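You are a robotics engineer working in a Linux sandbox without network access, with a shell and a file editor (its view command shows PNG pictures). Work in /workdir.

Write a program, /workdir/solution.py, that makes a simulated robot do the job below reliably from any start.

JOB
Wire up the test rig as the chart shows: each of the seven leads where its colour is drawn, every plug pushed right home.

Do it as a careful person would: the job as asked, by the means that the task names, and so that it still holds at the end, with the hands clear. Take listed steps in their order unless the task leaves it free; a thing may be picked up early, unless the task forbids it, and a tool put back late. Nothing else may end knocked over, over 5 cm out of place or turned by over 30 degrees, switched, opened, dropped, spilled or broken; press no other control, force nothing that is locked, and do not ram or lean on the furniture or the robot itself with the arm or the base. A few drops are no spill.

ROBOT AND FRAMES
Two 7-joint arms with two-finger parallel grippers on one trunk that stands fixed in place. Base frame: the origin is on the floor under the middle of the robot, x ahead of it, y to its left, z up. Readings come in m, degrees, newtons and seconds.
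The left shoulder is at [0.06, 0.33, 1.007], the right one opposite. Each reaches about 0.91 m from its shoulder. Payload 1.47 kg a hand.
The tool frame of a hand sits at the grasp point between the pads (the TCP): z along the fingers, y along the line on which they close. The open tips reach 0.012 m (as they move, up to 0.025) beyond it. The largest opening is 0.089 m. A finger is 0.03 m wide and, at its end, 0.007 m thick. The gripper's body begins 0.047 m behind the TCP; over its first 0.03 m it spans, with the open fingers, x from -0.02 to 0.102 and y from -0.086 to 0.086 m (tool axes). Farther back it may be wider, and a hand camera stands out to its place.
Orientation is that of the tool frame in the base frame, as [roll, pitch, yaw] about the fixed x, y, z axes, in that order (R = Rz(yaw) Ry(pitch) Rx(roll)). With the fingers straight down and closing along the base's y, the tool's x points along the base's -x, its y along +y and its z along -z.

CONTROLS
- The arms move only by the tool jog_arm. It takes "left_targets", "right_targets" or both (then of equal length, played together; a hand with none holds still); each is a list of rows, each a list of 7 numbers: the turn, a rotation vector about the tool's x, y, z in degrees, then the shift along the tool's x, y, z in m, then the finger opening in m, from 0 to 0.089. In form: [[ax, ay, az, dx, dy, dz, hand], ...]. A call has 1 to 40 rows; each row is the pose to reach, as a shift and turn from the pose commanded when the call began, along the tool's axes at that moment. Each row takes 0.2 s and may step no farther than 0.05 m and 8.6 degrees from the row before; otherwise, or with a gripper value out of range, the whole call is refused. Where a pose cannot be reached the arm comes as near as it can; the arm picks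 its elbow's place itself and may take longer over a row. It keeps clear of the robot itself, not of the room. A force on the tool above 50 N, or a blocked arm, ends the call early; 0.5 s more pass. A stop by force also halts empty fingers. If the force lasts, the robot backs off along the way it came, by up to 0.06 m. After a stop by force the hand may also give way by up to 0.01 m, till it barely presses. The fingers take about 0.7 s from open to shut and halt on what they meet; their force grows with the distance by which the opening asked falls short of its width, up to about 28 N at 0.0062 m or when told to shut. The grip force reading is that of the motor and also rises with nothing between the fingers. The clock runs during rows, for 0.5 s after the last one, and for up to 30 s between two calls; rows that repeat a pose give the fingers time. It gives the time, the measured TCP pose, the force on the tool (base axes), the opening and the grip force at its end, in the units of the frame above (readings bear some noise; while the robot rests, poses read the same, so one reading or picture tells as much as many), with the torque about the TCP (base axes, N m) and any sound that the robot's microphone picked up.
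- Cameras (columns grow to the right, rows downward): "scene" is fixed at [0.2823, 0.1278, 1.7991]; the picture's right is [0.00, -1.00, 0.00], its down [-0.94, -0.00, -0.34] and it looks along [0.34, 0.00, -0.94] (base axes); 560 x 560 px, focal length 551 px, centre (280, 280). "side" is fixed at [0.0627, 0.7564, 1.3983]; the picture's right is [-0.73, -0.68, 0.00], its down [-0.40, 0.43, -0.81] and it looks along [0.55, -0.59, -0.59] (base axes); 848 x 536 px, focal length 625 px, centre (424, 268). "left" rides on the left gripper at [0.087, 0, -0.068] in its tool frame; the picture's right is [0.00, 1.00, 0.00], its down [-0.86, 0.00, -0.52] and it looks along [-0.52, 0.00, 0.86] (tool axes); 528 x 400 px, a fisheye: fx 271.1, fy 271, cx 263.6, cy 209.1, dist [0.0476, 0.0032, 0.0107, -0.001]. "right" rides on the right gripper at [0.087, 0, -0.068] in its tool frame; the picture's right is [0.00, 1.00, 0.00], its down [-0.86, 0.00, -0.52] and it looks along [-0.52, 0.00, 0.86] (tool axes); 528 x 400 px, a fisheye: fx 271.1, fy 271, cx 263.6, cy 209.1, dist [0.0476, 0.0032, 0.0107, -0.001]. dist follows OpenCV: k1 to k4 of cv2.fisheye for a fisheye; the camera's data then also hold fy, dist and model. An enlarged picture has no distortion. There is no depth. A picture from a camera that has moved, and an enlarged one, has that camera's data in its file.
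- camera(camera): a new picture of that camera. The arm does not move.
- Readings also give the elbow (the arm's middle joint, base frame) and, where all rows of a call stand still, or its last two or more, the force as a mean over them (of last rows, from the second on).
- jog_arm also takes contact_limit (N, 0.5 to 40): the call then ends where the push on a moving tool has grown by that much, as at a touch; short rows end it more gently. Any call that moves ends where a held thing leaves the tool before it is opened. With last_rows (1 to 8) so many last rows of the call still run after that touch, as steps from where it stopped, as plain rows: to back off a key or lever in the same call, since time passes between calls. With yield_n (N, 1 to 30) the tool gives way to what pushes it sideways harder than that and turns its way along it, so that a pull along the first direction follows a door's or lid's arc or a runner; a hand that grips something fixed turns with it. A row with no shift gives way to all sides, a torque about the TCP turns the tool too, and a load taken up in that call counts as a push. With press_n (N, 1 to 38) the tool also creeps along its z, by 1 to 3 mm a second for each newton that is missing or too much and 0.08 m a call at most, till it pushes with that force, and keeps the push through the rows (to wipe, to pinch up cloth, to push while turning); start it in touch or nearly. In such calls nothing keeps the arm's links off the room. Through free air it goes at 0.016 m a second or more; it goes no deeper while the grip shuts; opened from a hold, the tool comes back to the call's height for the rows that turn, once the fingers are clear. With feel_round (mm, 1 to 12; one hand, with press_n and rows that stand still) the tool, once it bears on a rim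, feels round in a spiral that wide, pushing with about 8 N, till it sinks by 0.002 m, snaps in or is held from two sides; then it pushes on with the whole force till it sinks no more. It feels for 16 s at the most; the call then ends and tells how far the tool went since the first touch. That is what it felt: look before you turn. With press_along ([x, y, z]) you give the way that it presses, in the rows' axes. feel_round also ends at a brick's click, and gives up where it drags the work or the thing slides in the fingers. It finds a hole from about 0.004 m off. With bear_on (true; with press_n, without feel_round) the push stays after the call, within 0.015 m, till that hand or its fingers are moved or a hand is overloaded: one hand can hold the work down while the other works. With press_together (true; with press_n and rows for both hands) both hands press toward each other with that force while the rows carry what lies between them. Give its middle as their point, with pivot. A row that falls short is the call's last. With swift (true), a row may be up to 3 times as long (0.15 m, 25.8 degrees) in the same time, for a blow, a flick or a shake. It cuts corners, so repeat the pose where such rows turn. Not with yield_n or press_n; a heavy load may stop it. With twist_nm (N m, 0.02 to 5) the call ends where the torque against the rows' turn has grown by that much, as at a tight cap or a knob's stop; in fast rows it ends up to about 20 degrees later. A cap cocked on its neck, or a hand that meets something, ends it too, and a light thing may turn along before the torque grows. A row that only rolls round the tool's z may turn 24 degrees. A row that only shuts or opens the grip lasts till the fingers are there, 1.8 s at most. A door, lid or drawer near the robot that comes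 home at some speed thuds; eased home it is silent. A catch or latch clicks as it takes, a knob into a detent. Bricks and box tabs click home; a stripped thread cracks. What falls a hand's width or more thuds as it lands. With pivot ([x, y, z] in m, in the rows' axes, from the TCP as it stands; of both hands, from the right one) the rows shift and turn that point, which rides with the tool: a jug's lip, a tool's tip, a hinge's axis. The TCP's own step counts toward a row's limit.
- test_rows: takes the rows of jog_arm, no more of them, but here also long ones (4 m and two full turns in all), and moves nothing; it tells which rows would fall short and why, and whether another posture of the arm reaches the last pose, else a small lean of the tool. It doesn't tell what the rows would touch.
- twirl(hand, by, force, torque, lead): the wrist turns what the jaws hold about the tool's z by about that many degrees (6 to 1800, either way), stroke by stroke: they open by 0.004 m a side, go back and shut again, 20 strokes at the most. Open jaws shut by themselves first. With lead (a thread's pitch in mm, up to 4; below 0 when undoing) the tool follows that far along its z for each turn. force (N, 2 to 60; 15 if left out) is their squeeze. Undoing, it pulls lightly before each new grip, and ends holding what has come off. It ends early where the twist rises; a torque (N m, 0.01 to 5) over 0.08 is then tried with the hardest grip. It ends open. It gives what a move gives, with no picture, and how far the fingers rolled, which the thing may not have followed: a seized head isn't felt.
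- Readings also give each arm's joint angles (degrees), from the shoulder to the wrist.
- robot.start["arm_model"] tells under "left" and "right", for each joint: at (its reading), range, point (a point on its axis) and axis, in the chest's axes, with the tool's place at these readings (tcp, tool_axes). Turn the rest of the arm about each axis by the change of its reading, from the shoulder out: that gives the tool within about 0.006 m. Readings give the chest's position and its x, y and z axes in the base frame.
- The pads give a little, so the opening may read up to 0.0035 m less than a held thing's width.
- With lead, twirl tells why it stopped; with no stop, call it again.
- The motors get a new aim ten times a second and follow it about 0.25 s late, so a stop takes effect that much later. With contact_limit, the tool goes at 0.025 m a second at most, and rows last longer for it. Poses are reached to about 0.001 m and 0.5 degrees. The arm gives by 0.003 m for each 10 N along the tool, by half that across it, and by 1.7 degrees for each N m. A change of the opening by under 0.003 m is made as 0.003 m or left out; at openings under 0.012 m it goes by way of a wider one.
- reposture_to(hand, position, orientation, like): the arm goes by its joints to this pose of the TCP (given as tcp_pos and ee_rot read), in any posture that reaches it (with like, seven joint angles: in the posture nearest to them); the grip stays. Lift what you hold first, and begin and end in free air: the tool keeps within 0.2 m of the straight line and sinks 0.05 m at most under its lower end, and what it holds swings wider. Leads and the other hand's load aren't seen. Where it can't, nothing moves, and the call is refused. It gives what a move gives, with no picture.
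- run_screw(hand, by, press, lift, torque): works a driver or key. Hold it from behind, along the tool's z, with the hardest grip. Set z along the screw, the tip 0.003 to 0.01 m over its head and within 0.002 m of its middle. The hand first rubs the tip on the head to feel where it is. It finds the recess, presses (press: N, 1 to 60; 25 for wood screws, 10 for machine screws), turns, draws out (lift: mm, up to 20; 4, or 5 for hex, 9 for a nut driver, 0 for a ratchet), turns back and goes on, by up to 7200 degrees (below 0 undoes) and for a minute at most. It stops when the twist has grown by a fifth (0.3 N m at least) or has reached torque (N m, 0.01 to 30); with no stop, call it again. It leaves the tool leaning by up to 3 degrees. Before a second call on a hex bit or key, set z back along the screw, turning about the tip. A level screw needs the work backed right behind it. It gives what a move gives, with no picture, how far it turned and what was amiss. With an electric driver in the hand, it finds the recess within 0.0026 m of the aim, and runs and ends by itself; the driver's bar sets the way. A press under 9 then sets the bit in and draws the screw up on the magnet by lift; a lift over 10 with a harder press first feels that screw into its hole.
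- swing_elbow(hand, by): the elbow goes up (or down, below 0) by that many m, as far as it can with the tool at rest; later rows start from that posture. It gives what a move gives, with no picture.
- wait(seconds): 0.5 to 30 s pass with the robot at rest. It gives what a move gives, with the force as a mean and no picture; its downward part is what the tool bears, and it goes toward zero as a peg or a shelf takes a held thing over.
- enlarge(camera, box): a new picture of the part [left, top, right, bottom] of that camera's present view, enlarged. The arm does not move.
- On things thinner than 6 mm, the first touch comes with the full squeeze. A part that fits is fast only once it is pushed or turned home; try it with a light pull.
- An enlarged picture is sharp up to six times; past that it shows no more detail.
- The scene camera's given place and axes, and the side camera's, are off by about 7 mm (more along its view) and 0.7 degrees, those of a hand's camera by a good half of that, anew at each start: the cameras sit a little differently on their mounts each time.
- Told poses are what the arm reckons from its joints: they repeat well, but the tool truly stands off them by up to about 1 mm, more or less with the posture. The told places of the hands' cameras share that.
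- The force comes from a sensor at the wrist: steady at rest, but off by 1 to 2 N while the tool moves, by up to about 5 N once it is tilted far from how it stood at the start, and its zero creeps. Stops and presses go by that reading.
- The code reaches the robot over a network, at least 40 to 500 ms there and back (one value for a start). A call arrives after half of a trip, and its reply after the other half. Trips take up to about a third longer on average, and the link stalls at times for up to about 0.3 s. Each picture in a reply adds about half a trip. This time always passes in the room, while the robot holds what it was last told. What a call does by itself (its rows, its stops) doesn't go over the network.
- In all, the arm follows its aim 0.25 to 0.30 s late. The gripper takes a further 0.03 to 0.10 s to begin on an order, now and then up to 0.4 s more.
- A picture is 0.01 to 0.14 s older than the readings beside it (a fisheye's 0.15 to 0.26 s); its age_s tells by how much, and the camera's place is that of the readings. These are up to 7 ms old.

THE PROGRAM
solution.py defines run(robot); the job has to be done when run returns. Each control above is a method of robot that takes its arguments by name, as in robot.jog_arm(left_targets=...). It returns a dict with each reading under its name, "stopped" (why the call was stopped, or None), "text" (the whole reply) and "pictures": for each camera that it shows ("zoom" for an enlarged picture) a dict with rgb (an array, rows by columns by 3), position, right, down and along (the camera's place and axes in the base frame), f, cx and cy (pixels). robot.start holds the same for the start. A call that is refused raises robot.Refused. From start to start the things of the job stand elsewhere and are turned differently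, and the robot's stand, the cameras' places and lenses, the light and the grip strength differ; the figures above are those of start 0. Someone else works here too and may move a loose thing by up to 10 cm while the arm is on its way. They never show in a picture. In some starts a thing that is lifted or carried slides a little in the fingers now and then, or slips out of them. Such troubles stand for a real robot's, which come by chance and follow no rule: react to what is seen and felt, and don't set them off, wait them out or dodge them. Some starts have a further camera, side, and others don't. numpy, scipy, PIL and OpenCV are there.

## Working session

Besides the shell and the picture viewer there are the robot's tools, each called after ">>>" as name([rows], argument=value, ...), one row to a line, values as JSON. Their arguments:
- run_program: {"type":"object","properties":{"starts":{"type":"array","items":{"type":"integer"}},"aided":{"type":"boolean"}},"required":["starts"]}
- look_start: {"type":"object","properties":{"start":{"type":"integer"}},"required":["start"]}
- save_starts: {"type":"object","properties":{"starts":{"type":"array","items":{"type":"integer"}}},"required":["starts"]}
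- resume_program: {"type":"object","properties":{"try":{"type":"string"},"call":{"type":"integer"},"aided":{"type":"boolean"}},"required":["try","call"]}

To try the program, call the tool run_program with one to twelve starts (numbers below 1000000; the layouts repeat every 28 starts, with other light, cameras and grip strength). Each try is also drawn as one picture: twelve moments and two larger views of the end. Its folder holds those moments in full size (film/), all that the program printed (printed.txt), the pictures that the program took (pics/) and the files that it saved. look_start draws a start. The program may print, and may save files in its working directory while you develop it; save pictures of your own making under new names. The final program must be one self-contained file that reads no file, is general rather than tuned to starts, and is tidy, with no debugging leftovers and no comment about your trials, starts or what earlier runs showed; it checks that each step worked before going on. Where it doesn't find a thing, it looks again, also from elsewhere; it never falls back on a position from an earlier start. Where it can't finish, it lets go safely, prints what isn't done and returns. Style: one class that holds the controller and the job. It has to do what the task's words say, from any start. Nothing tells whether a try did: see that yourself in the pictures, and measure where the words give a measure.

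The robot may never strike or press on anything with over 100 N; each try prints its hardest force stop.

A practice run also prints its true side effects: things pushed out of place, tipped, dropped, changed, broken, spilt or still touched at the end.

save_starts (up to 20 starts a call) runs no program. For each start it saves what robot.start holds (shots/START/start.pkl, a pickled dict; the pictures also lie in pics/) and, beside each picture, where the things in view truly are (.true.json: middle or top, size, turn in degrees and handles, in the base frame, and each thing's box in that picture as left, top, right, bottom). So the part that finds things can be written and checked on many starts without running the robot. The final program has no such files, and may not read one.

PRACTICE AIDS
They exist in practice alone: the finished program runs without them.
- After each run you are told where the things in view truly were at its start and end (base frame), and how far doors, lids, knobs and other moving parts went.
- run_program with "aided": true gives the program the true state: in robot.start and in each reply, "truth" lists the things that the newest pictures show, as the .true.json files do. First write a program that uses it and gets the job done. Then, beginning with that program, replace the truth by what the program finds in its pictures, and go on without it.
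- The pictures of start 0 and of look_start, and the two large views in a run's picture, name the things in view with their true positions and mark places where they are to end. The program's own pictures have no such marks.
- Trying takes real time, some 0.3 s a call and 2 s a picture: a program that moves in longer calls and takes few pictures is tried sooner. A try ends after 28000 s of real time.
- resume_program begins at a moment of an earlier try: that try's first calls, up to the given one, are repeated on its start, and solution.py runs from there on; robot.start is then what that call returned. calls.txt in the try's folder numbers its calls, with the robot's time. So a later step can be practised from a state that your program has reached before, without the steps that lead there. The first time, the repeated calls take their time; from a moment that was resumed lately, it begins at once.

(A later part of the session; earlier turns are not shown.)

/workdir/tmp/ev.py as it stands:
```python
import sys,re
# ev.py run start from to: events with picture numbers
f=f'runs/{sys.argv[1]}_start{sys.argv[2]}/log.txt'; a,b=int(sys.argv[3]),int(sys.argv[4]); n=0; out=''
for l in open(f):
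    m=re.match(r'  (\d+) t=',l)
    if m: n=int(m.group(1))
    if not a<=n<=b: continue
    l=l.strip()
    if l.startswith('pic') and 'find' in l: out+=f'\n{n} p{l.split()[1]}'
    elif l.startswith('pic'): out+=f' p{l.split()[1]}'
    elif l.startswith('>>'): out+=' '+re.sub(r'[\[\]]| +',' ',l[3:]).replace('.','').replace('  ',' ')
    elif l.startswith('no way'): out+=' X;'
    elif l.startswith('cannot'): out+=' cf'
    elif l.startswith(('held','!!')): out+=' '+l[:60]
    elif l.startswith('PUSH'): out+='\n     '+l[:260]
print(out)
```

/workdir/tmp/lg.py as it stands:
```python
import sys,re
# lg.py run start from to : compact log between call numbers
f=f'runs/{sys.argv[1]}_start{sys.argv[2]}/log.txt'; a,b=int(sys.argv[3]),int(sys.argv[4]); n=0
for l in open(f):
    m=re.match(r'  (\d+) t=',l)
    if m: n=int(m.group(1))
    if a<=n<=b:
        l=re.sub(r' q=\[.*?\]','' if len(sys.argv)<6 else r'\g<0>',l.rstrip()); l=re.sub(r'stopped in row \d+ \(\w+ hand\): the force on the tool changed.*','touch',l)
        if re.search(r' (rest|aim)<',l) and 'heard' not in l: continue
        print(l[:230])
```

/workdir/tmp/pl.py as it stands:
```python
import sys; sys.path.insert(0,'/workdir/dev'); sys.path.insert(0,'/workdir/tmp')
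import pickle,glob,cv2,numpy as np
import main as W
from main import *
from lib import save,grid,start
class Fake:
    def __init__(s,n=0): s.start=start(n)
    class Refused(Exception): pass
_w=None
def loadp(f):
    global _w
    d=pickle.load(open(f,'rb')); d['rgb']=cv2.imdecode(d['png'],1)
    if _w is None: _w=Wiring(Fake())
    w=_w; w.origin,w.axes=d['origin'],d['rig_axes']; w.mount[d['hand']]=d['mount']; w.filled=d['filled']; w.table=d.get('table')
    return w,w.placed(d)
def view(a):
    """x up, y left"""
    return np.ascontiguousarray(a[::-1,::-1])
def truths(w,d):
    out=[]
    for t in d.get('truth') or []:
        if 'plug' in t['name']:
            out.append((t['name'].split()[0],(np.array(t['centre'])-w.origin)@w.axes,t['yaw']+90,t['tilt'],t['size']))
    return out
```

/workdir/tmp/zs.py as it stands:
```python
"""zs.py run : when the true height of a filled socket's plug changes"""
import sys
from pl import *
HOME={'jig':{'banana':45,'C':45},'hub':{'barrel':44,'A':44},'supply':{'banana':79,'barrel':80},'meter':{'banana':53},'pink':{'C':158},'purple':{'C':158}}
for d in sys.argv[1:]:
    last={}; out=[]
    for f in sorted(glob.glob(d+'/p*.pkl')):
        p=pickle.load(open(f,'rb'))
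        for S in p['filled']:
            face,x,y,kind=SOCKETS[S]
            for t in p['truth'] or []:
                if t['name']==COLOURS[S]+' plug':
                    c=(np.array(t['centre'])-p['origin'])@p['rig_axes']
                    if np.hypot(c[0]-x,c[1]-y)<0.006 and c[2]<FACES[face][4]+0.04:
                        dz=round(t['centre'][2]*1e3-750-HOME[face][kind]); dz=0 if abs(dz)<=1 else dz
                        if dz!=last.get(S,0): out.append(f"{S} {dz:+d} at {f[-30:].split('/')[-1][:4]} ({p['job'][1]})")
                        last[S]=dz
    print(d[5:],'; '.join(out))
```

>>> run_program(starts=[30,34,35,36,38,40,42,43,44,50,53,55], aided=true)

```text
start 30: the program ran to its end; ended at 1369 s after 669 calls; force stops 0; side effects: none; picture: runs/046_start30/film.png
truly, at the start (base frame, m): black lead middle [0.762, 0.334, 0.754]; black plug middle [0.634, 0.315, 0.756], turned -74.0 degrees; black plug middle [0.644, 0.282, 0.756], turned -74.0 degrees; red lead middle [0.664, 0.348, 0.757]; red plug middle [0.538, 0.371, 0.756], turned -95.0 degrees; red plug middle [0.535, 0.337, 0.756], turned -95.0 degrees; yellow lead middle [0.741, 0.401, 0.753]; yellow plug middle [0.621, 0.45, 0.756], turned -104.0 degrees; yellow plug middle [0.613, 0.417, 0.756], turned -104.0 degrees; grey lead middle [0.745, 0.547, 0.753]; grey plug middle [0.62, 0.531, 0.756], turned -75.0 degrees; grey plug middle [0.629, 0.498, 0.756], turned -75.0 degrees; white lead middle [0.731, -0.154, 0.752]; white plug middle [0.622, -0.091, 0.754], turned -112.0 degrees; white plug middle [0.609, -0.123, 0.754], turned -112.0 degrees; blue lead middle [0.641, -0.09, 0.759]
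truly, at the end (base frame, m): black lead middle [0.7, 0.2, 0.906]; black plug middle [0.717, 0.193, 0.829], turned -90.0 degrees; black plug middle [0.617, 0.225, 0.795], turned -179.0 degrees; red lead middle [0.78, 0.172, 0.86]; red plug middle [0.717, 0.107, 0.803], turned -180.0 degrees; red plug middle [0.717, 0.228, 0.829], turned -90.0 degrees; yellow lead middle [0.695, 0.16, 0.889]; yellow plug middle [0.717, 0.069, 0.803], turned -90.0 degrees; yellow plug middle [0.617, 0.182, 0.795], turned -90.0 degrees; grey lead middle [0.745, 0.547, 0.753]; grey plug middle [0.62, 0.531, 0.756], turned -75.0 degrees; grey plug middle [0.629, 0.498, 0.756], turned -75.0 degrees; white lead middle [0.662, 0.049, 0.81]; white plug middle [0.593, 0.024, 0.794], turned -90.0 degrees; white plug middle [0.617, 0.136, 0.797], turned -93.0 degrees; blue lead middle [0.669, -0.048, 0.791]
            ^^^^^^^^^^^^^^^^^^^^^^^^^^
KeyError: 'time cap'

start 34: the program ran to its end; ended at 1238 s after 699 calls; force stops 0; side effects: tr black lead a is still touched; tr black lead is still touched; picture: runs/046_start34/film.png
truly, at the start (base frame, m): black lead middle [0.729, 0.334, 0.755]; black plug middle [0.656, 0.356, 0.756], turned -125.0 degrees; black plug middle [0.636, 0.327, 0.756], turned -123.0 degrees; red lead middle [0.647, 0.371, 0.756]; red plug middle [0.536, 0.377, 0.756], turned -113.0 degrees; red plug middle [0.523, 0.345, 0.756], turned -113.0 degrees; yellow lead middle [0.632, 0.369, 0.753]; yellow plug middle [0.535, 0.454, 0.756], turned -124.0 degrees; yellow plug middle [0.516, 0.426, 0.756], turned -124.0 degrees; grey lead middle [0.67, 0.542, 0.753]; grey plug middle [0.555, 0.596, 0.756], turned -107.0 degrees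; grey plug middle [0.545, 0.563, 0.756], turned -107.0 degrees; white lead middle [0.757, -0.078, 0.752]; white plug middle [0.636, -0.044, 0.754], turned -98.0 degrees; white plug middle [0.631, -0.078, 0.754], turned -98.0 degrees; blue lead middle [0.664, -0.156, 0.752]
truly, at the end (base frame, m): black lead middle [0.664, 0.32, 0.795]; black plug middle [0.716, 0.243, 0.833], turned -91.0 degrees; black plug middle [0.596, 0.385, 0.756], turned -83.0 degrees; red lead middle [0.778, 0.213, 0.849]; red plug middle [0.717, 0.157, 0.803], turned -91.0 degrees; red plug middle [0.717, 0.278, 0.829], turned -91.0 degrees; yellow lead middle [0.712, 0.293, 0.811]; yellow plug middle [0.654, 0.373, 0.757], turned 13.0 degrees; yellow plug middle [0.617, 0.347, 0.757], turned 72.0 degrees; grey lead middle [0.67, 0.542, 0.753]; grey plug middle [0.555, 0.596, 0.756], turned -107.0 degrees; grey plug middle [0.545, 0.563, 0.756], turned -107.0 degrees; white lead middle [0.757, -0.078, 0.752]; white plug middle [0.636, -0.044, 0.754], turned -98.0 degrees; white plug middle [0.631, -0.078, 0.754], turned -98.0 degrees; blue lead middle [0.664, -0.156, 0.752]
            ^^^^^^^^^^^^^^^^^^^^^^^^^^
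KeyError: 'time cap'

start 35: the program ran to its end; ended at 1342 s after 677 calls; force stops 0; side effects: tr pink tipped; tr blue lead a is still touched; picture: runs/046_start35/film.png
truly, at the start (base frame, m): black lead middle [0.623, 0.154, 0.753]; black plug middle [0.492, 0.151, 0.756], turned -73.0 degrees; black plug middle [0.502, 0.118, 0.756], turned -73.0 degrees; red lead middle [0.704, 0.198, 0.753]; red plug middle [0.576, 0.215, 0.756], turned -90.0 degrees; red plug middle [0.576, 0.181, 0.756], turned -90.0 degrees; yellow lead middle [0.591, 0.299, 0.753]; yellow plug middle [0.467, 0.265, 0.756], turned -66.0 degrees; yellow plug middle [0.478, 0.233, 0.756], turned -67.0 degrees; grey lead middle [0.637, 0.307, 0.755]; grey plug middle [0.542, 0.391, 0.756], turned -119.0 degrees; grey plug middle [0.523, 0.362, 0.756], turned -126.0 degrees; white lead middle [0.667, -0.244, 0.752]; white plug middle [0.539, -0.246, 0.754], turned -65.0 degrees; white plug middle [0.553, -0.277, 0.754], turned -65.0 degrees; blue lead middle [0.585, -0.315, 0.752]
truly, at the end (base frame, m): black lead middle [0.658, 0.09, 0.827]; black plug middle [0.667, 0.043, 0.829], turned -89.0 degrees; black plug middle [0.567, 0.075, 0.795], turned 180.0 degrees; red lead middle [0.732, 0.019, 0.845]; red plug middle [0.667, -0.043, 0.803], turned -179.0 degrees; red plug middle [0.667, 0.078, 0.829], turned -89.0 degrees; yellow lead middle [0.654, 0.021, 0.86]; yellow plug middle [0.667, -0.081, 0.803], turned -179.0 degrees; yellow plug middle [0.567, 0.032, 0.795], turned -89.0 degrees; grey lead middle [0.63, 0.118, 0.823]; grey plug middle [0.586, 0.215, 0.759], turned 117.0 degrees; grey plug middle [0.571, 0.207, 0.759], turned 125.0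 degrees; white lead middle [0.624, -0.082, 0.836]; white plug middle [0.543, -0.126, 0.794], turned -90.0 degrees; white plug middle [0.566, -0.012, 0.795], turned -89.0 degrees; blue lead middle [0.544, -0.436, 1.112]
            ^^^^^^^^^^^^^^^^^^^^^^^^^^
KeyError: 'time cap'

start 36: the program ran to its end; ended at 1036 s after 594 calls; force stops 0; side effects: none; picture: runs/046_start36/film.png
truly, at the start (base frame, m): black lead middle [0.517, 0.369, 0.754]; black plug middle [0.406, 0.314, 0.756], turned -48.0 degrees; black plug middle [0.423, 0.273, 0.756], turned -49.0 degrees; red lead middle [0.498, 0.32, 0.753]; red plug middle [0.399, 0.408, 0.756], turned -124.0 degrees; red plug middle [0.378, 0.363, 0.756], turned -117.0 degrees; yellow lead middle [0.565, 0.497, 0.754]; yellow plug middle [0.448, 0.452, 0.756], turned -61.0 degrees; yellow plug middle [0.457, 0.421, 0.756], turned -65.0 degrees; grey lead middle [0.563, 0.488, 0.755]; grey plug middle [0.445, 0.534, 0.756], turned -99.0 degrees; grey plug middle [0.438, 0.501, 0.756], turned -100.0 degrees; white lead middle [0.608, -0.108, 0.752]; white plug middle [0.482, -0.115, 0.754], turned -78.0 degrees; white plug middle [0.489, -0.149, 0.754], turned -78.0 degrees; blue lead middle [0.503, -0.191, 0.752]
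truly, at the end (base frame, m): black lead middle [0.556, 0.255, 0.838]; black plug middle [0.567, 0.193, 0.829], turned -89.0 degrees; black plug middle [0.467, 0.225, 0.795], turned -179.0 degrees; red lead middle [0.632, 0.171, 0.85]; red plug middle [0.567, 0.107, 0.803], turned -180.0 degrees; red plug middle [0.567, 0.228, 0.829], turned -90.0 degrees; yellow lead middle [0.566, 0.159, 0.846]; yellow plug middle [0.567, 0.069, 0.803], turned -89.0 degrees; yellow plug middle [0.467, 0.182, 0.795], turned -89.0 degrees; grey lead middle [0.532, 0.066, 0.883]; grey plug middle [0.443, 0.06, 0.794], turned 90.0 degrees; grey plug middle [0.567, 0.158, 0.83], turned -89.0 degrees; white lead middle [0.524, 0.066, 0.836]; white plug middle [0.443, 0.024, 0.794], turned -90.0 degrees; white plug middle [0.467, 0.138, 0.796], turned -90.0 degrees; blue lead middle [0.557, -0.048, 0.863]
All leads are plugged in.

start 38: the program ran to its end; ended at 1278 s after 722 calls; force stops 0; side effects: none; picture: runs/046_start38/film.png
truly, at the start (base frame, m): black lead middle [0.745, 0.277, 0.753]; black plug middle [0.629, 0.22, 0.756], turned -57.0 degrees; black plug middle [0.648, 0.192, 0.756], turned -56.0 degrees; red lead middle [0.684, 0.237, 0.757]; red plug middle [0.577, 0.307, 0.756], turned -115.0 degrees; red plug middle [0.563, 0.277, 0.756], turned -115.0 degrees; yellow lead middle [0.638, 0.325, 0.753]; yellow plug middle [0.521, 0.379, 0.756], turned -107.0 degrees; yellow plug middle [0.51, 0.347, 0.756], turned -107.0 degrees; grey lead middle [0.712, 0.464, 0.753]; grey plug middle [0.586, 0.451, 0.756], turned -76.0 degrees; grey plug middle [0.594, 0.418, 0.756], turned -76.0 degrees; white lead middle [0.618, -0.236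, 0.752]; white plug middle [0.499, -0.207, 0.754], turned -104.0 degrees; white plug middle [0.491, -0.24, 0.754], turned -104.0 degrees; blue lead middle [0.717, -0.277, 0.752]
truly, at the end (base frame, m): black lead middle [0.675, 0.142, 0.843]; black plug middle [0.567, 0.125, 0.795], turned -180.0 degrees; black plug middle [0.667, 0.093, 0.829], turned -91.0 degrees; red lead middle [0.73, 0.073, 0.862]; red plug middle [0.667, 0.007, 0.803], turned 180.0 degrees; red plug middle [0.667, 0.128, 0.829], turned -90.0 degrees; yellow lead middle [0.669, 0.059, 0.855]; yellow plug middle [0.667, -0.031, 0.803], turned -180.0 degrees; yellow plug middle [0.567, 0.082, 0.795], turned -90.0 degrees; grey lead middle [0.683, 0.152, 0.839]; grey plug middle [0.619, 0.296, 0.759], turned 92.0 degrees; grey plug middle [0.667, 0.058, 0.83], turned -90.0 degrees; white lead middle [0.612, -0.046, 0.856]; white plug middle [0.543, -0.076, 0.793], turned -90.0 degrees; white plug middle [0.567, 0.038, 0.796], turned -91.0 degrees; blue lead middle [0.66, -0.144, 0.864]
            ^^^^^^^^^^^^^^^^^^^^^^^^^^
KeyError: 'time cap'

start 40: the program ran to its end; ended at 1218 s after 602 calls; force stops 0; side effects: none; picture: runs/046_start40/film.png
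truly, at the start (base frame, m): black lead middle [0.761, 0.266, 0.753]; black plug middle [0.634, 0.246, 0.756], turned -73.0 degrees; black plug middle [0.643, 0.213, 0.756], turned -74.0 degrees; red lead middle [0.674, 0.303, 0.753]; red plug middle [0.545, 0.313, 0.756], turned -86.0 degrees; red plug middle [0.548, 0.279, 0.756], turned -86.0 degrees; yellow lead middle [0.689, 0.359, 0.753]; yellow plug middle [0.561, 0.38, 0.756], turned -93.0 degrees; yellow plug middle [0.56, 0.346, 0.756], turned -93.0 degrees; grey lead middle [0.663, 0.46, 0.753]; grey plug middle [0.538, 0.478, 0.756], turned -90.0 degrees; grey plug middle [0.538, 0.444, 0.756], turned -90.0 degrees; white lead middle [0.634, -0.188, 0.752]; white plug middle [0.518, -0.14, 0.754], turned -105.0 degrees; white plug middle [0.509, -0.173, 0.754], turned -105.0 degrees; blue lead middle [0.774, -0.276, 0.752]
truly, at the end (base frame, m): black lead middle [0.717, 0.202, 0.859]; black plug middle [0.617, 0.175, 0.795], turned -180.0 degrees; black plug middle [0.717, 0.143, 0.829], turned -90.0 degrees; red lead middle [0.782, 0.123, 0.845]; red plug middle [0.717, 0.057, 0.803], turned -180.0 degrees; red plug middle [0.717, 0.178, 0.829], turned -91.0 degrees; yellow lead middle [0.719, 0.109, 0.849]; yellow plug middle [0.717, 0.019, 0.803], turned -179.0 degrees; yellow plug middle [0.617, 0.132, 0.795], turned -90.0 degrees; grey lead middle [0.674, 0.119, 0.86]; grey plug middle [0.593, 0.01, 0.794], turned -180.0 degrees; grey plug middle [0.717, 0.108, 0.83], turned -90.0 degrees; white lead middle [0.672, 0.017, 0.837]; white plug middle [0.592, -0.026, 0.795], turned -90.0 degrees; white plug middle [0.617, 0.088, 0.795], turned -91.0 degrees; blue lead middle [0.71, -0.094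, 0.863]
All leads are plugged in.

start 42: the program ran to its end; ended at 1216 s after 725 calls; force stops 0; side effects: none; picture: runs/046_start42/film.png
truly, at the start (base frame, m): black lead middle [0.676, 0.304, 0.753]; black plug middle [0.547, 0.315, 0.756], turned -87.0 degrees; black plug middle [0.549, 0.281, 0.756], turned -87.0 degrees; red lead middle [0.562, 0.371, 0.753]; red plug middle [0.435, 0.396, 0.756], turned -94.0 degrees; red plug middle [0.432, 0.362, 0.756], turned -94.0 degrees; yellow lead middle [0.644, 0.438, 0.762]; yellow plug middle [0.517, 0.447, 0.756], turned -63.0 degrees; yellow plug middle [0.518, 0.411, 0.756], turned -120.0 degrees; grey lead middle [0.689, 0.474, 0.754]; grey plug middle [0.588, 0.549, 0.756], turned -122.0 degrees; grey plug middle [0.571, 0.52, 0.756], turned -116.0 degrees; white lead middle [0.652, -0.169, 0.752]; white plug middle [0.527, -0.156, 0.754], turned -88.0 degrees; white plug middle [0.528, -0.19, 0.754], turned -88.0 degrees; blue lead middle [0.535, -0.173, 0.756]
truly, at the end (base frame, m): black lead middle [0.584, 0.235, 0.868]; black plug middle [0.617, 0.193, 0.829], turned -90.0 degrees; black plug middle [0.517, 0.225, 0.795], turned -180.0 degrees; red lead middle [0.682, 0.171, 0.85]; red plug middle [0.617, 0.107, 0.803], turned -180.0 degrees; red plug middle [0.617, 0.228, 0.829], turned -91.0 degrees; yellow lead middle [0.584, 0.173, 0.851]; yellow plug middle [0.617, 0.069, 0.803], turned -88.0 degrees; yellow plug middle [0.517, 0.182, 0.795], turned 180.0 degrees; grey lead middle [0.563, 0.157, 0.854]; grey plug middle [0.617, 0.158, 0.83], turned -179.0 degrees; grey plug middle [0.493, 0.06, 0.794], turned -90.0 degrees; white lead middle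 [0.574, 0.067, 0.836]; white plug middle [0.493, 0.024, 0.794], turned -90.0 degrees; white plug middle [0.516, 0.138, 0.796], turned -90.0 degrees; blue lead middle [0.512, -0.001, 0.839]
Not plugged in: hub 3

start 43: the program ran to its end; ended at 1136 s after 594 calls; force stops 1, the hardest at 52 N; side effects: none; picture: runs/046_start43/film.png
truly, at the start (base frame, m): black lead middle [0.669, 0.13, 0.757]; black plug middle [0.552, 0.172, 0.756], turned -111.0 degrees; black plug middle [0.539, 0.14, 0.756], turned -111.0 degrees; red lead middle [0.606, 0.183, 0.753]; red plug middle [0.488, 0.235, 0.756], turned -106.0 degrees; red plug middle [0.478, 0.203, 0.756], turned -106.0 degrees; yellow lead middle [0.552, 0.286, 0.753]; yellow plug middle [0.425, 0.308, 0.756], turned -92.0 degrees; yellow plug middle [0.424, 0.274, 0.756], turned -92.0 degrees; grey lead middle [0.567, 0.363, 0.753]; grey plug middle [0.444, 0.395, 0.756], turned -97.0 degrees; grey plug middle [0.44, 0.361, 0.756], turned -97.0 degrees; white lead middle [0.645, -0.289, 0.752]; white plug middle [0.526, -0.249, 0.754], turned -100.0 degrees; white plug middle [0.519, -0.283, 0.754], turned -100.0 degrees; blue lead middle [0.537, -0.378, 0.752]
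truly, at the end (base frame, m): black lead middle [0.593, 0.116, 0.875]; black plug middle [0.617, 0.043, 0.829], turned -89.0 degrees; black plug middle [0.517, 0.075, 0.795], turned -90.0 degrees; red lead middle [0.683, 0.023, 0.847]; red plug middle [0.617, -0.043, 0.803], turned -180.0 degrees; red plug middle [0.617, 0.078, 0.829], turned -91.0 degrees; yellow lead middle [0.619, 0.009, 0.85]; yellow plug middle [0.617, -0.081, 0.803], turned 180.0 degrees; yellow plug middle [0.517, 0.032, 0.795], turned -91.0 degrees; grey lead middle [0.562, 0.021, 0.864]; grey plug middle [0.493, -0.09, 0.794], turned -180.0 degrees; grey plug middle [0.617, 0.008, 0.83], turned -89.0 degrees; white lead middle [0.574, -0.083, 0.844]; white plug middle [0.493, -0.126, 0.793], turned -90.0 degrees; white plug middle [0.517, -0.012, 0.796], turned -89.0 degrees; blue lead middle [0.609, -0.195, 0.862]
All leads are plugged in.

start 44: the program ran to its end; ended at 1230 s after 688 calls; force stops 0; side effects: none; picture: runs/046_start44/film.png
truly, at the start (base frame, m): black lead middle [0.523, 0.136, 0.753]; black plug middle [0.397, 0.153, 0.756], turned -95.0 degrees; black plug middle [0.394, 0.12, 0.756], turned -95.0 degrees; red lead middle [0.6, 0.237, 0.753]; red plug middle [0.471, 0.245, 0.756], turned -86.0 degrees; red plug middle [0.473, 0.211, 0.756], turned -86.0 degrees; yellow lead middle [0.563, 0.325, 0.754]; yellow plug middle [0.436, 0.347, 0.756], turned -91.0 degrees; yellow plug middle [0.434, 0.311, 0.756], turned -92.0 degrees; grey lead middle [0.487, 0.329, 0.753]; grey plug middle [0.379, 0.395, 0.756], turned -113.0 degrees; grey plug middle [0.365, 0.364, 0.756], turned -116.0 degrees; white lead middle [0.594,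 -0.254, 0.752]; white plug middle [0.47, -0.235, 0.754], turned -91.0 degrees; white plug middle [0.469, -0.269, 0.754], turned -91.0 degrees; blue lead middle [0.567, -0.362, 0.752]
truly, at the end (base frame, m): black lead middle [0.57, 0.041, 0.872]; black plug middle [0.567, 0.043, 0.829], turned -89.0 degrees; black plug middle [0.467, 0.075, 0.795], turned -180.0 degrees; red lead middle [0.633, 0.02, 0.849]; red plug middle [0.567, -0.043, 0.803], turned -180.0 degrees; red plug middle [0.567, 0.078, 0.829], turned -91.0 degrees; yellow lead middle [0.565, 0.01, 0.867]; yellow plug middle [0.567, -0.081, 0.803], turned -104.0 degrees; yellow plug middle [0.467, 0.032, 0.795], turned -90.0 degrees; grey lead middle [0.538, -0.082, 0.888]; grey plug middle [0.443, -0.09, 0.794], turned 179.0 degrees; grey plug middle [0.567, 0.008, 0.83], turned -90.0 degrees; white lead middle [0.522, -0.083, 0.836]; white plug middle [0.443, -0.126, 0.794], turned -90.0 degrees; white plug middle [0.466, -0.012, 0.796], turned -90.0 degrees; blue lead middle [0.558, -0.196, 0.863]
All leads are plugged in.

start 50: the program ran to its end; ended at 1290 s after 721 calls; force stops 1, the hardest at 50 N; side effects: none; picture: runs/046_start50/film.png
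truly, at the start (base frame, m): black lead middle [0.6, 0.187, 0.753]; black plug middle [0.473, 0.163, 0.756], turned -73.0 degrees; black plug middle [0.483, 0.131, 0.756], turned -71.0 degrees; red lead middle [0.581, 0.231, 0.753]; red plug middle [0.448, 0.235, 0.756], turned -84.0 degrees; red plug middle [0.458, 0.206, 0.756], turned -87.0 degrees; yellow lead middle [0.668, 0.233, 0.754]; yellow plug middle [0.576, 0.318, 0.756], turned -117.0 degrees; yellow plug middle [0.536, 0.272, 0.756], turned -113.0 degrees; grey lead middle [0.559, 0.418, 0.753]; grey plug middle [0.435, 0.397, 0.756], turned -73.0 degrees; grey plug middle [0.445, 0.365, 0.756], turned -73.0 degrees; white lead middle [0.536, -0.272, 0.753]; white plug middle [0.405, -0.242, 0.754], turned -98.0 degrees; white plug middle [0.422, -0.278, 0.754], turned -105.0 degrees; blue lead middle [0.665, -0.291, 0.755]
truly, at the end (base frame, m): black lead middle [0.582, 0.095, 0.854]; black plug middle [0.517, 0.075, 0.795], turned 89.0 degrees; black plug middle [0.617, 0.043, 0.829], turned 93.0 degrees; red lead middle [0.473, 0.106, 0.79]; red plug middle [0.334, 0.095, 0.674], turned -45.0 degrees; red plug middle [0.617, 0.078, 0.829], turned -86.0 degrees; yellow lead middle [0.604, 0.018, 0.868]; yellow plug middle [0.517, 0.032, 0.795], turned -179.0 degrees; yellow plug middle [0.617, -0.081, 0.803], turned -90.0 degrees; grey lead middle [0.559, 0.418, 0.753]; grey plug middle [0.435, 0.397, 0.756], turned -73.0 degrees; grey plug middle [0.445, 0.365, 0.756], turned -73.0 degrees; white lead middle [0.581, -0.224, 0.789]; white plug middle [0.493, -0.126, 0.794], turned -90.0 degrees; white plug middle [0.5, -0.312, 0.756], turned -97.0 degrees; blue lead middle [0.666, -0.291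, 0.756]
            ^^^^^^^^^^^^^^^^^^^^^^^^^^
KeyError: 'time cap'

start 53: the program ran to its end; ended at 1118 s after 615 calls; force stops 0; side effects: none; picture: runs/046_start53/film.png
truly, at the start (base frame, m): black lead middle [0.646, 0.259, 0.753]; black plug middle [0.517, 0.257, 0.756], turned -82.0 degrees; black plug middle [0.522, 0.223, 0.756], turned -82.0 degrees; red lead middle [0.714, 0.375, 0.754]; red plug middle [0.591, 0.333, 0.756], turned -64.0 degrees; red plug middle [0.607, 0.303, 0.756], turned -64.0 degrees; yellow lead middle [0.595, 0.26, 0.759]; yellow plug middle [0.495, 0.34, 0.756], turned -122.0 degrees; yellow plug middle [0.477, 0.311, 0.756], turned -122.0 degrees; grey lead middle [0.676, 0.433, 0.753]; grey plug middle [0.563, 0.491, 0.756], turned -109.0 degrees; grey plug middle [0.552, 0.458, 0.756], turned -109.0 degrees; white lead middle [0.64, -0.188, 0.752]; white plug middle [0.524, -0.141, 0.754], turned -104.0 degrees; white plug middle [0.515, -0.174, 0.754], turned -104.0 degrees; blue lead middle [0.681, -0.293, 0.752]
truly, at the end (base frame, m): black lead middle [0.652, 0.191, 0.863]; black plug middle [0.667, 0.143, 0.829], turned -90.0 degrees; black plug middle [0.567, 0.175, 0.795], turned 180.0 degrees; red lead middle [0.735, 0.117, 0.859]; red plug middle [0.667, 0.057, 0.803], turned -179.0 degrees; red plug middle [0.667, 0.178, 0.829], turned -90.0 degrees; yellow lead middle [0.644, 0.127, 0.86]; yellow plug middle [0.567, 0.132, 0.795], turned -89.0 degrees; yellow plug middle [0.667, 0.02, 0.803], turned 2.0 degrees; grey lead middle [0.602, 0.117, 0.867]; grey plug middle [0.543, 0.01, 0.794], turned -179.0 degrees; grey plug middle [0.667, 0.108, 0.832], turned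 -89.0 degrees; white lead middle [0.622, 0.017, 0.837]; white plug middle [0.543, -0.026, 0.794], turned -90.0 degrees; white plug middle [0.566, 0.088, 0.796], turned -91.0 degrees; blue lead middle [0.66, -0.094, 0.864]
All leads are plugged in.

start 55: the program ran to its end; ended at 1280 s after 758 calls; force stops 0; side effects: none; picture: runs/046_start55/film.png
truly, at the start (base frame, m): black lead middle [0.715, 0.258, 0.794]; black plug middle [0.612, 0.305, 0.756], turned -102.0 degrees; black plug middle [0.605, 0.272, 0.756], turned -102.0 degrees; red lead middle [0.667, 0.335, 0.753]; red plug middle [0.546, 0.381, 0.756], turned -104.0 degrees; red plug middle [0.538, 0.348, 0.756], turned -104.0 degrees; yellow lead middle [0.657, 0.476, 0.753]; yellow plug middle [0.529, 0.457, 0.756], turned -73.0 degrees; yellow plug middle [0.539, 0.425, 0.756], turned -74.0 degrees; grey lead middle [0.715, 0.49, 0.755]; grey plug middle [0.61, 0.555, 0.756], turned -107.0 degrees; grey plug middle [0.584, 0.51, 0.756], turned -107.0 degrees; white lead middle [0.78, -0.147, 0.752]; white plug middle [0.661, -0.107, 0.754], turned -101.0 degrees; white plug middle [0.654, -0.141, 0.754], turned -101.0 degrees; blue lead middle [0.703, -0.23, 0.753]
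truly, at the end (base frame, m): black lead middle [0.699, 0.262, 0.86]; black plug middle [0.717, 0.193, 0.829], turned -90.0 degrees; black plug middle [0.617, 0.225, 0.795], turned -90.0 degrees; red lead middle [0.782, 0.171, 0.845]; red plug middle [0.717, 0.107, 0.803], turned -180.0 degrees; red plug middle [0.717, 0.228, 0.829], turned -105.0 degrees; yellow lead middle [0.719, 0.16, 0.847]; yellow plug middle [0.717, 0.069, 0.803], turned -180.0 degrees; yellow plug middle [0.617, 0.182, 0.795], turned -91.0 degrees; grey lead middle [0.652, 0.168, 0.865]; grey plug middle [0.593, 0.06, 0.794], turned -179.0 degrees; grey plug middle [0.717, 0.158, 0.83], turned -91.0 degrees; white lead middle [0.673, 0.067, 0.837]; white plug middle [0.593, 0.024, 0.794], turned -90.0 degrees; white plug middle [0.617, 0.138, 0.796], turned -91.0 degrees; blue lead middle [0.709, -0.049, 0.859]
All leads are plugged in.
```

```bash
cd /workdir; W=600 python tmp/sm.py runs/046_start*/log.txt | grep -v ": T[e]*([^)]*) ok$"; grep -h END runs/046_start*/log.txt | tr '\n' ' '; python tmp/zs.py runs/046_start*
```

```text
--- 046_start30
106 supply -: S(35,103,16) T(-23,131,44) ok
262 hub 1: S(11,-276,340) T(-31,-374,352) ok
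305 jig DATA: Se(-58,-311,324) T(-89,-352,20) ok
385 purple phone: Se(59,-479,92) T(-2,-480,76) !plug sits badly in fin T(-3,-470,104) ok
467 hub 3: N(-78,-289,24) S(-88,-274,352) T(-85,-356,24) ok
524 pink phone: S(104,-326,100) T(12,-360,56) !plug sits badly in fin T(15,-358,36) !plug sits badly in fin S(27,-344,4) N(17,-320,348) N(18,-314,348)
--- 046_start34
124 supply -: S(24,89,328) !something lies under f S(25,90,328) !something lies under f N(25,89,332) N(18,94,324) S(18,96,320) T(44,138,16) ok
230 jig -: S(81,118,24) T(15,145,16) FAIL FAIL !plug has slipped S(49,52,320) !something lies under f N(43,73,304) N(36,85,296) N(37,87,300) N(37,88,300) N(37,88,300) N(37,88,300) ANEW POP FAIL POP ok == T(37,176,44) !something lies under f T(32,178,44) !something lies under f S(29,181,48) S(-14,185
--- 046_start35
100 supply -: S(-58,88,16) T(-65,122,20) ok
248 hub 1: S(-24,-277,24) T(-14,-405,32) ok
349 purple phone: Se(-86,-416,44) T(-78,-442,52) ok
423 pink phone: T(-103,-342,20) FAIL FAIL POP !right hand did not arr ANEW T(-114,-341,52) !something lies under f S(-114,-341,52) S(-75,-387,68) N(-46,-403,80) N(-55,-434,92) T(-55,-467,100) FAIL FAIL FAIL !plug did not go in T(-55,-466,112) FAIL FAIL FAIL !right hand did not arr S(107,-247,120) !s
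--- 046_start36
101 supply -: S(-38,110,352) S(-38,89,356) T(-38,155,12) ok
293 jig DATA: T(3,-332,56) !fingers do not hold pl T(-9,-344,64) ok
366 purple phone: Se(-39,-442,60) T(-22,-460,64) ok
413 hub 3: S(-84,-353,356) T(-74,-431,4) ok
456 pink phone: Se(-66,-377,32) T(-64,-398,40) ok
509 supply 12V: S(-7,326,296) T(-13,288,296) ok
552 hub 12V: T(28,150,328) ok !!! All leads are plugg
--- 046_start38
246 hub 1: T(-65,-291,348) FAIL !plug has slipped T(-106,-196,356) FAIL FAIL FAIL !plug did not go in S(-100,-196,356) S(-74,-372,16) N(-71,-402,28) N(-85,-410,32) T(-92,-415,32) FAIL ok
540 purple phone: Se(-41,-473,68) T(-81,-460,56) ok
693 hub 12V: T(53,210,284)
--- 046_start40
105 supply -: S(35,84,20) T(-87,151,12) ok
268 hub 1: S(-94,-274,344) S(-90,-344,348) T(-88,-388,4) ok
401 purple phone: Se(29,-488,84) T(-3,-480,76) ok
545 hub 12V: T(9,199,320) ok !!! All leads are plugg
--- 046_start42
100 supply -: S(41,100,4) T(18,134,36) ok
259 hub 1: S(14,-338,0) S(-55,-395,20) N(-57,-406,28) T(-79,-403,28) ok
337 jig DATA: Se(-20,-406,40) T(-62,-389,48) ok
383 hub 2: S(-102,-450,28) T(-90,-404,24) ok
458 hub 3: == == ==
610 supply 12V: S(74,165,268) S(-16,182,312) T(15,176,292) ok
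681 hub 12V: T(-28,164,296) ok !hub 3
--- 046_start43
101 supply -: S(30,106,340) T(3,140,4) ok
148 jig -: S(11,143,328) S(25,142,328) T(-2,155,328) ok
308 jig DATA: T(-11,-308,40) !force on tool passed i T(-27,-317,48) ok
350 hub 2: S(-48,-414,20) T(-88,-448,24) ok
395 purple phone: Se(-39,-444,60) T(-18,-461,68) ok
468 pink phone: Se(-91,-362,24) T(-78,-384,32) ok
547 hub 12V: T(34,168,328) ok !!! All leads are plugg
--- 046_start44
114 supply -: S(-65,87,356) T(-18,118,24) ok
220 meter COM: T(-15,285,292) FAIL ok
295 hub 1: N(8,-269,0) Se(3,-307,4) !fingers shut on nothin N(-2,-285,0) N(-17,-296,4) S(-48,-299,4) T(-70,-346,8) FAIL ok
506 purple phone: Se(-18,-452,64) T(-49,-432,60) ok
645 hub 12V: T(38,200,316) ok !!! All leads are plugg
--- 046_start50
102 supply -: S(-44,106,340) S(-34,87,356) N(-23,184,324) N(-37,173,348) S(-50,173,336) S(-53,202,336) N(-67,187,320) N(-77,196,320) S(-77,196,320) == S(-64,196,344) S(-74,168,352) T(-42,231,348) FAIL POP ok
342 jig -: ANEW POP FAIL ok == ANEW POP POP !plug has slipped
502 jig -: S(88,92,168) !something lies under f S(93,86,168) T(64,101,148) ok
637 hub 1: S(-108,-276,352) T(-34,-422,48) ok
679 jig DATA: S(-94,-321,352) T(-14,-347,352)
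--- 046_start53
101 supply -: S(-38,93,8) T(-38,127,8) ok
178 jig +: S(-62,202,352) T(-61,235,348) ok
267 hub 1: N(-40,-274,348) N(-66,-268,348) N(-65,-268,348) S(-76,-287,356) T(-66,-345,4) ok
412 purple phone: Se(-72,-439,52) T(-50,-459,60) ok
559 hub 12V: T(54,221,300) ok !!! All leads are plugg
--- 046_start55
44 supply +: T(-72,164,348) FAIL POP ok
138 supply -: S(-22,90,344) T(-7,118,20) ok
294 hub 1: S(49,-291,348) T(-60,-347,4) ok
338 jig DATA: S(-24,-313,36) T(-78,-388,40) ok
391 hub 2: S(17,-480,28) T(-16,-448,28) ok
467 hub 3: N(14,-269,20) !right hand did not arr N(14,-269,20) !right hand did not arr N(14,-268,20) N(14,-270,20) T(-10,-296,20) ok
551 pink phone: T(-18,-349,32) !plug sits badly in fin T(-21,-351,32) FAIL FAIL ok
698 hub 12V: T(22,241,308) ok !!! All leads are plugg
END real 2904 END real 2901 END real 2913 END real 2319 END real 2901 END real 2403 END real 2819 END real 2352 END real 2617 END real 2900 END real 2379 END real 2815 046_start30 jig DATA +2 at p041 (hub 2)
046_start34 
046_start35 
046_start36 
046_start38 
046_start40 
046_start42 
046_start43 
046_start44 
046_start50 
046_start53 supply 12V +2 at p064 (hub 12V)
046_start55 
```

```bash
cd /workdir && python tmp/ev.py 046 35 423 800 | cut -c1-520; python tmp/lg.py 046 35 430 520 | grep -vE "PUSH|held" | cut -c1-190 | head -50
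```

```text
 cf
429 p50 p51 take C -103 -342 0 20 p52 held 22 lean 62/60 tip -3.7 -28.2 roll 0
     PUSH pink phone L62 FAIL (-0.8,0.4)1.1:5 1.3:7 1.3:11 1.4:13 | (-3.4,0.3)1.7:8 1.9:10 3.2:12 3.5:14 3.2:17 (-4.0,-0.4)3.3:19 | | miss [0.  0.4] p53 held 15 lean 60/60 tip -12.7 -42.5 roll 0
     PUSH pink phone L60 FAIL  miss [0.  0.4] !! blue to pink phone: the right hand did not arrive (out of press_again hub 3
489 p54 p55 take C -114 -341 0 52 !! blue to pink phone: something lies under the fingers
504 p56 p57 shift C -114 -341 0 52
521 p58 p59 shift C  -75 -387 0 68
538 p60 p61 nudge C  -46 -403 0 80
552 p62 p63 nudge C  -55 -434 0 92
566 p64 p65 take C  -55 -467 0 100 p66 held 14 lean 74/75 tip -5.0 -33.7 roll 0
     PUSH pink phone L74 FAIL | miss [0.  0.4] p67 held 15 lean 74/75 tip -5.0 -33.7 roll 0
     PUSH pink phone L74 FAIL | miss [0.  0.4] p68 held 14 lean 76/75 tip -4.5 -33.7 roll 0
     PUSH pink phone L76 FAIL | miss [0.  0.4] !! blue to pink phone: the plug did not go in
606 p69 p70 take C  -55 -466 0 112 p71 held 13 lean 60/60 tip -6.0 -25.2 roll 0
     PUSH pink phone L60 FAIL | miss [0.  0.4] p72 held 13 lean 58/60 tip -12.0 -28.0 roll 0
     PUSH pink phone L58 FAIL | miss [0.  0.4] p73 held 13 lean 44/60 tip -12.0 -22.5 roll 0
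     PUSH pink phone L44 FAIL | miss [0.  0.4] !! blue to pink phone: the right hand did not arrive (out of cf cf
647 p74 p75 shift C  107 -247 10 120 !! blue to pink phone: something lies under the fingers lay_anew hub 3
  pic 51 look_closely
  detect (-103,-342,0 20 C 1.18) (-34,-324,0 188 Ce 0.69) (-72,-332,0 196 Ce 0.62)
>> take C [-103. -342.    0.] 20
  435 t=841 reach_for<take r [-93.7 -337.7 25.3 | 20 -30.0 0] F=[0.3, -0.2, -0.4] gap=22.9
  436 t=844 touch_down<reach_for r [-93.5 -338.5 0.5 | 20 -30.0 0] F=[0.4, -0.2, -0.1] gap=22.9 touch
  437 t=846 fingers<take r [-93.5 -338.4 0.7 | 20 -30.0 0] F=[0.3, 0.0, 0.3] gap=13.2
  438 t=849 gauge<deliver r [19.7 -239.8 214.8 | 12 4.8 0] F=[0.2, -0.2, -0.4] gap=13.2
  439 t=852 reposture<gauge r [19.9 -240.4 214.9 | 12 54.8 0] F=[0.3, 0.1, -0.2] gap=13.2
  pic 52 gauge
  441 t=856 approach<push_in r [115.6 -187.7 208.6 | -0 62.1 -0] F=[0.0, -0.2, -0.1] gap=13.2
  442 t=858 push_in<push_in r [114.8 -188.4 182.1 | 0 62.1 -0] F=[0.2, -0.1, -0.1] gap=13.2
  443 t=860 peck<push_in r [114.8 -188.0 177.5 | 0 62.1 -0] F=[0.1, -0.1, 0.5] gap=13.2 touch
  448 t=867 ease_off<ease_off r [113.1 -188.6 177.3 | -0 62.8 0] F=[0.2, 0.2, 2.1] gap=13.2 touch
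  455 t=878 ease_off<ease_off r [111.0 -188.7 170.5 | -0 63.8 0] F=[1.1, 0.1, 1.2] gap=13.2 heard: snap touch
  456 t=879 fingers<push_in r [111.0 -188.7 170.5 | -0 63.9 0] F=[0.2, -0.1, 0.1] gap=17.2
  457 t=881 push_in<push_in r [123.8 -188.7 185.8 | -0 59.9 -0] F=[0.1, -0.1, 0.1] gap=17.2
  458 t=883 fingers<push_in r [123.7 -188.8 185.3 | -0 59.9 -0] F=[0.1, 0.2, 0.2] gap=13.2
  459 t=884 ease_off<ease_off r [123.9 -188.8 184.9 | -0 59.9 -0] F=[0.1, 0.1, 0.4] gap=13.2 touch
  460 t=886 deliver<take r [124.2 -188.5 215.8 | -0 59.8 -0] F=[0.0, -0.3, -1.7] gap=13.2
  461 t=888 gauge<deliver r [19.4 -240.7 214.7 | 12 55.1 0] F=[0.4, -0.2, -0.8] gap=13.2
  pic 53 gauge
  463 t=893 approach<push_in r [125.8 -183.3 236.5 | 0 61.4 0] F=[-0.3, 2.9, 13.8] gap=13.2
  464 t=894 approach<push_in r [125.1 -183.8 236.3 | 0 61.7 1] F=[-0.9, 5.8, 28.8] gap=13.2
  465 t=901 deliver<take r [-88.8 -341.7 24.6 | 19 -33.2 -0] F=[0.4, 0.0, -0.5] gap=13.2 heard: pop
  466 t=902 deliver<take r [-74.8 -331.6 39.6 | 20 -30.0 0] F=[0.5, -0.1, -0.7] gap=13.2
  467 t=903 deliver<take r [-94.1 -338.2 25.4 | 20 -30.0 0] F=[0.5, -0.2, -0.6] gap=13.2
  468 t=906 touch_down<deliver r [-92.5 -338.1 0.4 | 20 -30.1 -0] F=[0.6, -0.2, -0.2] gap=13.2 touch
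!! blue to pink phone: the right hand did not arrive (out of reach)
  469 t=908 fingers<let_go r [-92.6 -338.0 0.5 | 20 -30.1 -0] F=[0.3, 0.0, -0.4] gap=21.1
  470 t=910 let_go<fill r [-93.0 -338.2 50.1 | 20 -30.1 0] F=[0.4, -0.1, -0.5] gap=21.1
>> press_again hub 3
  473 t=918 reposture<rest r [-237.0 -501.7 300.1 | 90 -0.2 -0] F=[0.3, -0.2, -0.2] gap=21.1
  474 t=922 regrip<press_again r [-76.5 -228.2 192.5 | -0 24.8 0] F=[0.2, -0.4, -0.6] gap=27.3
  475 t=924 regrip<press_again r [-11.9 -229.0 68.4 | 0 60.2 0] F=[-1.6, -0.3, 2.0] gap=27.3
  476 t=926 fingers<regrip r [-12.1 -228.8 68.4 | 0 60.1 0] F=[-0.5, 0.8, 0.1] gap=17.2
  482 t=934 ease_off<ease_off r [-12.9 -228.8 68.7 | 0 60.9 0] F=[2.6, 1.4, 0.0] gap=16.7 touch
  483 t=936 fingers<release r [-14.8 -228.7 67.6 | 0 60.1 -0] F=[0.2, -0.1, 0.1] gap=24.0
  484 t=939 release<press_again r [-76.9 -228.8 191.9 | -0 24.8 0] F=[0.0, -0.1, -0.5] gap=24.0
  AGAIN -1.0:6 -1.3:9 -1.3:15 (-1.1,-0.1)-1.3:19 (-1.6,-0.1)-1.2:23 |
  487 t=944 reposture<rest r [-236.7 -501.7 300.1 | 90 -0.1 -0] F=[0.4, -0.2, -0.4] gap=24.0
  pic 54 find_plugs
  detect (-115,-340,0 70 C 1.04) (-12,-245,36 310 Ce 0.72) (9,-270,0 130 Ce 0.66) (30,-299,0 130 Ce 0.60) (67,-333,0 140 Ce 0.57)
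  pic 55 look_closely
  detect (-114,-341,0 52 C 1.19) (-47,-330,0 148 Ce 0.73) (-92,-316,0 224 Ce 0.70) (-76,-316,0 340 Ce 0.56)
>> take C [-114. -341.    0.] 52
  495 t=957 reach_for<take r [-106.3 -333.2 27.6 | 52 -20.4 -1] F=[-3.2, -2.5, 6.3] gap=22.4
  496 t=958 reach_for<take r [-106.9 -333.7 27.0 | 52 -21.1 -0] F=[-6.1, -3.6, 11.3] gap=22.4
  497 t=960 touch_down<reach_for r [-106.5 -333.3 26.9 | 53 -20.8 -0] F=[-0.6, -0.6, 1.1] gap=22.4 touch
!! blue to pink phone: something lies under the fingers
  498 t=961 fingers<let_go r [-106.8 -333.2 26.9 | 53 -20.9 -0] F=[0.3, -0.2, -0.3] gap=30.4
```

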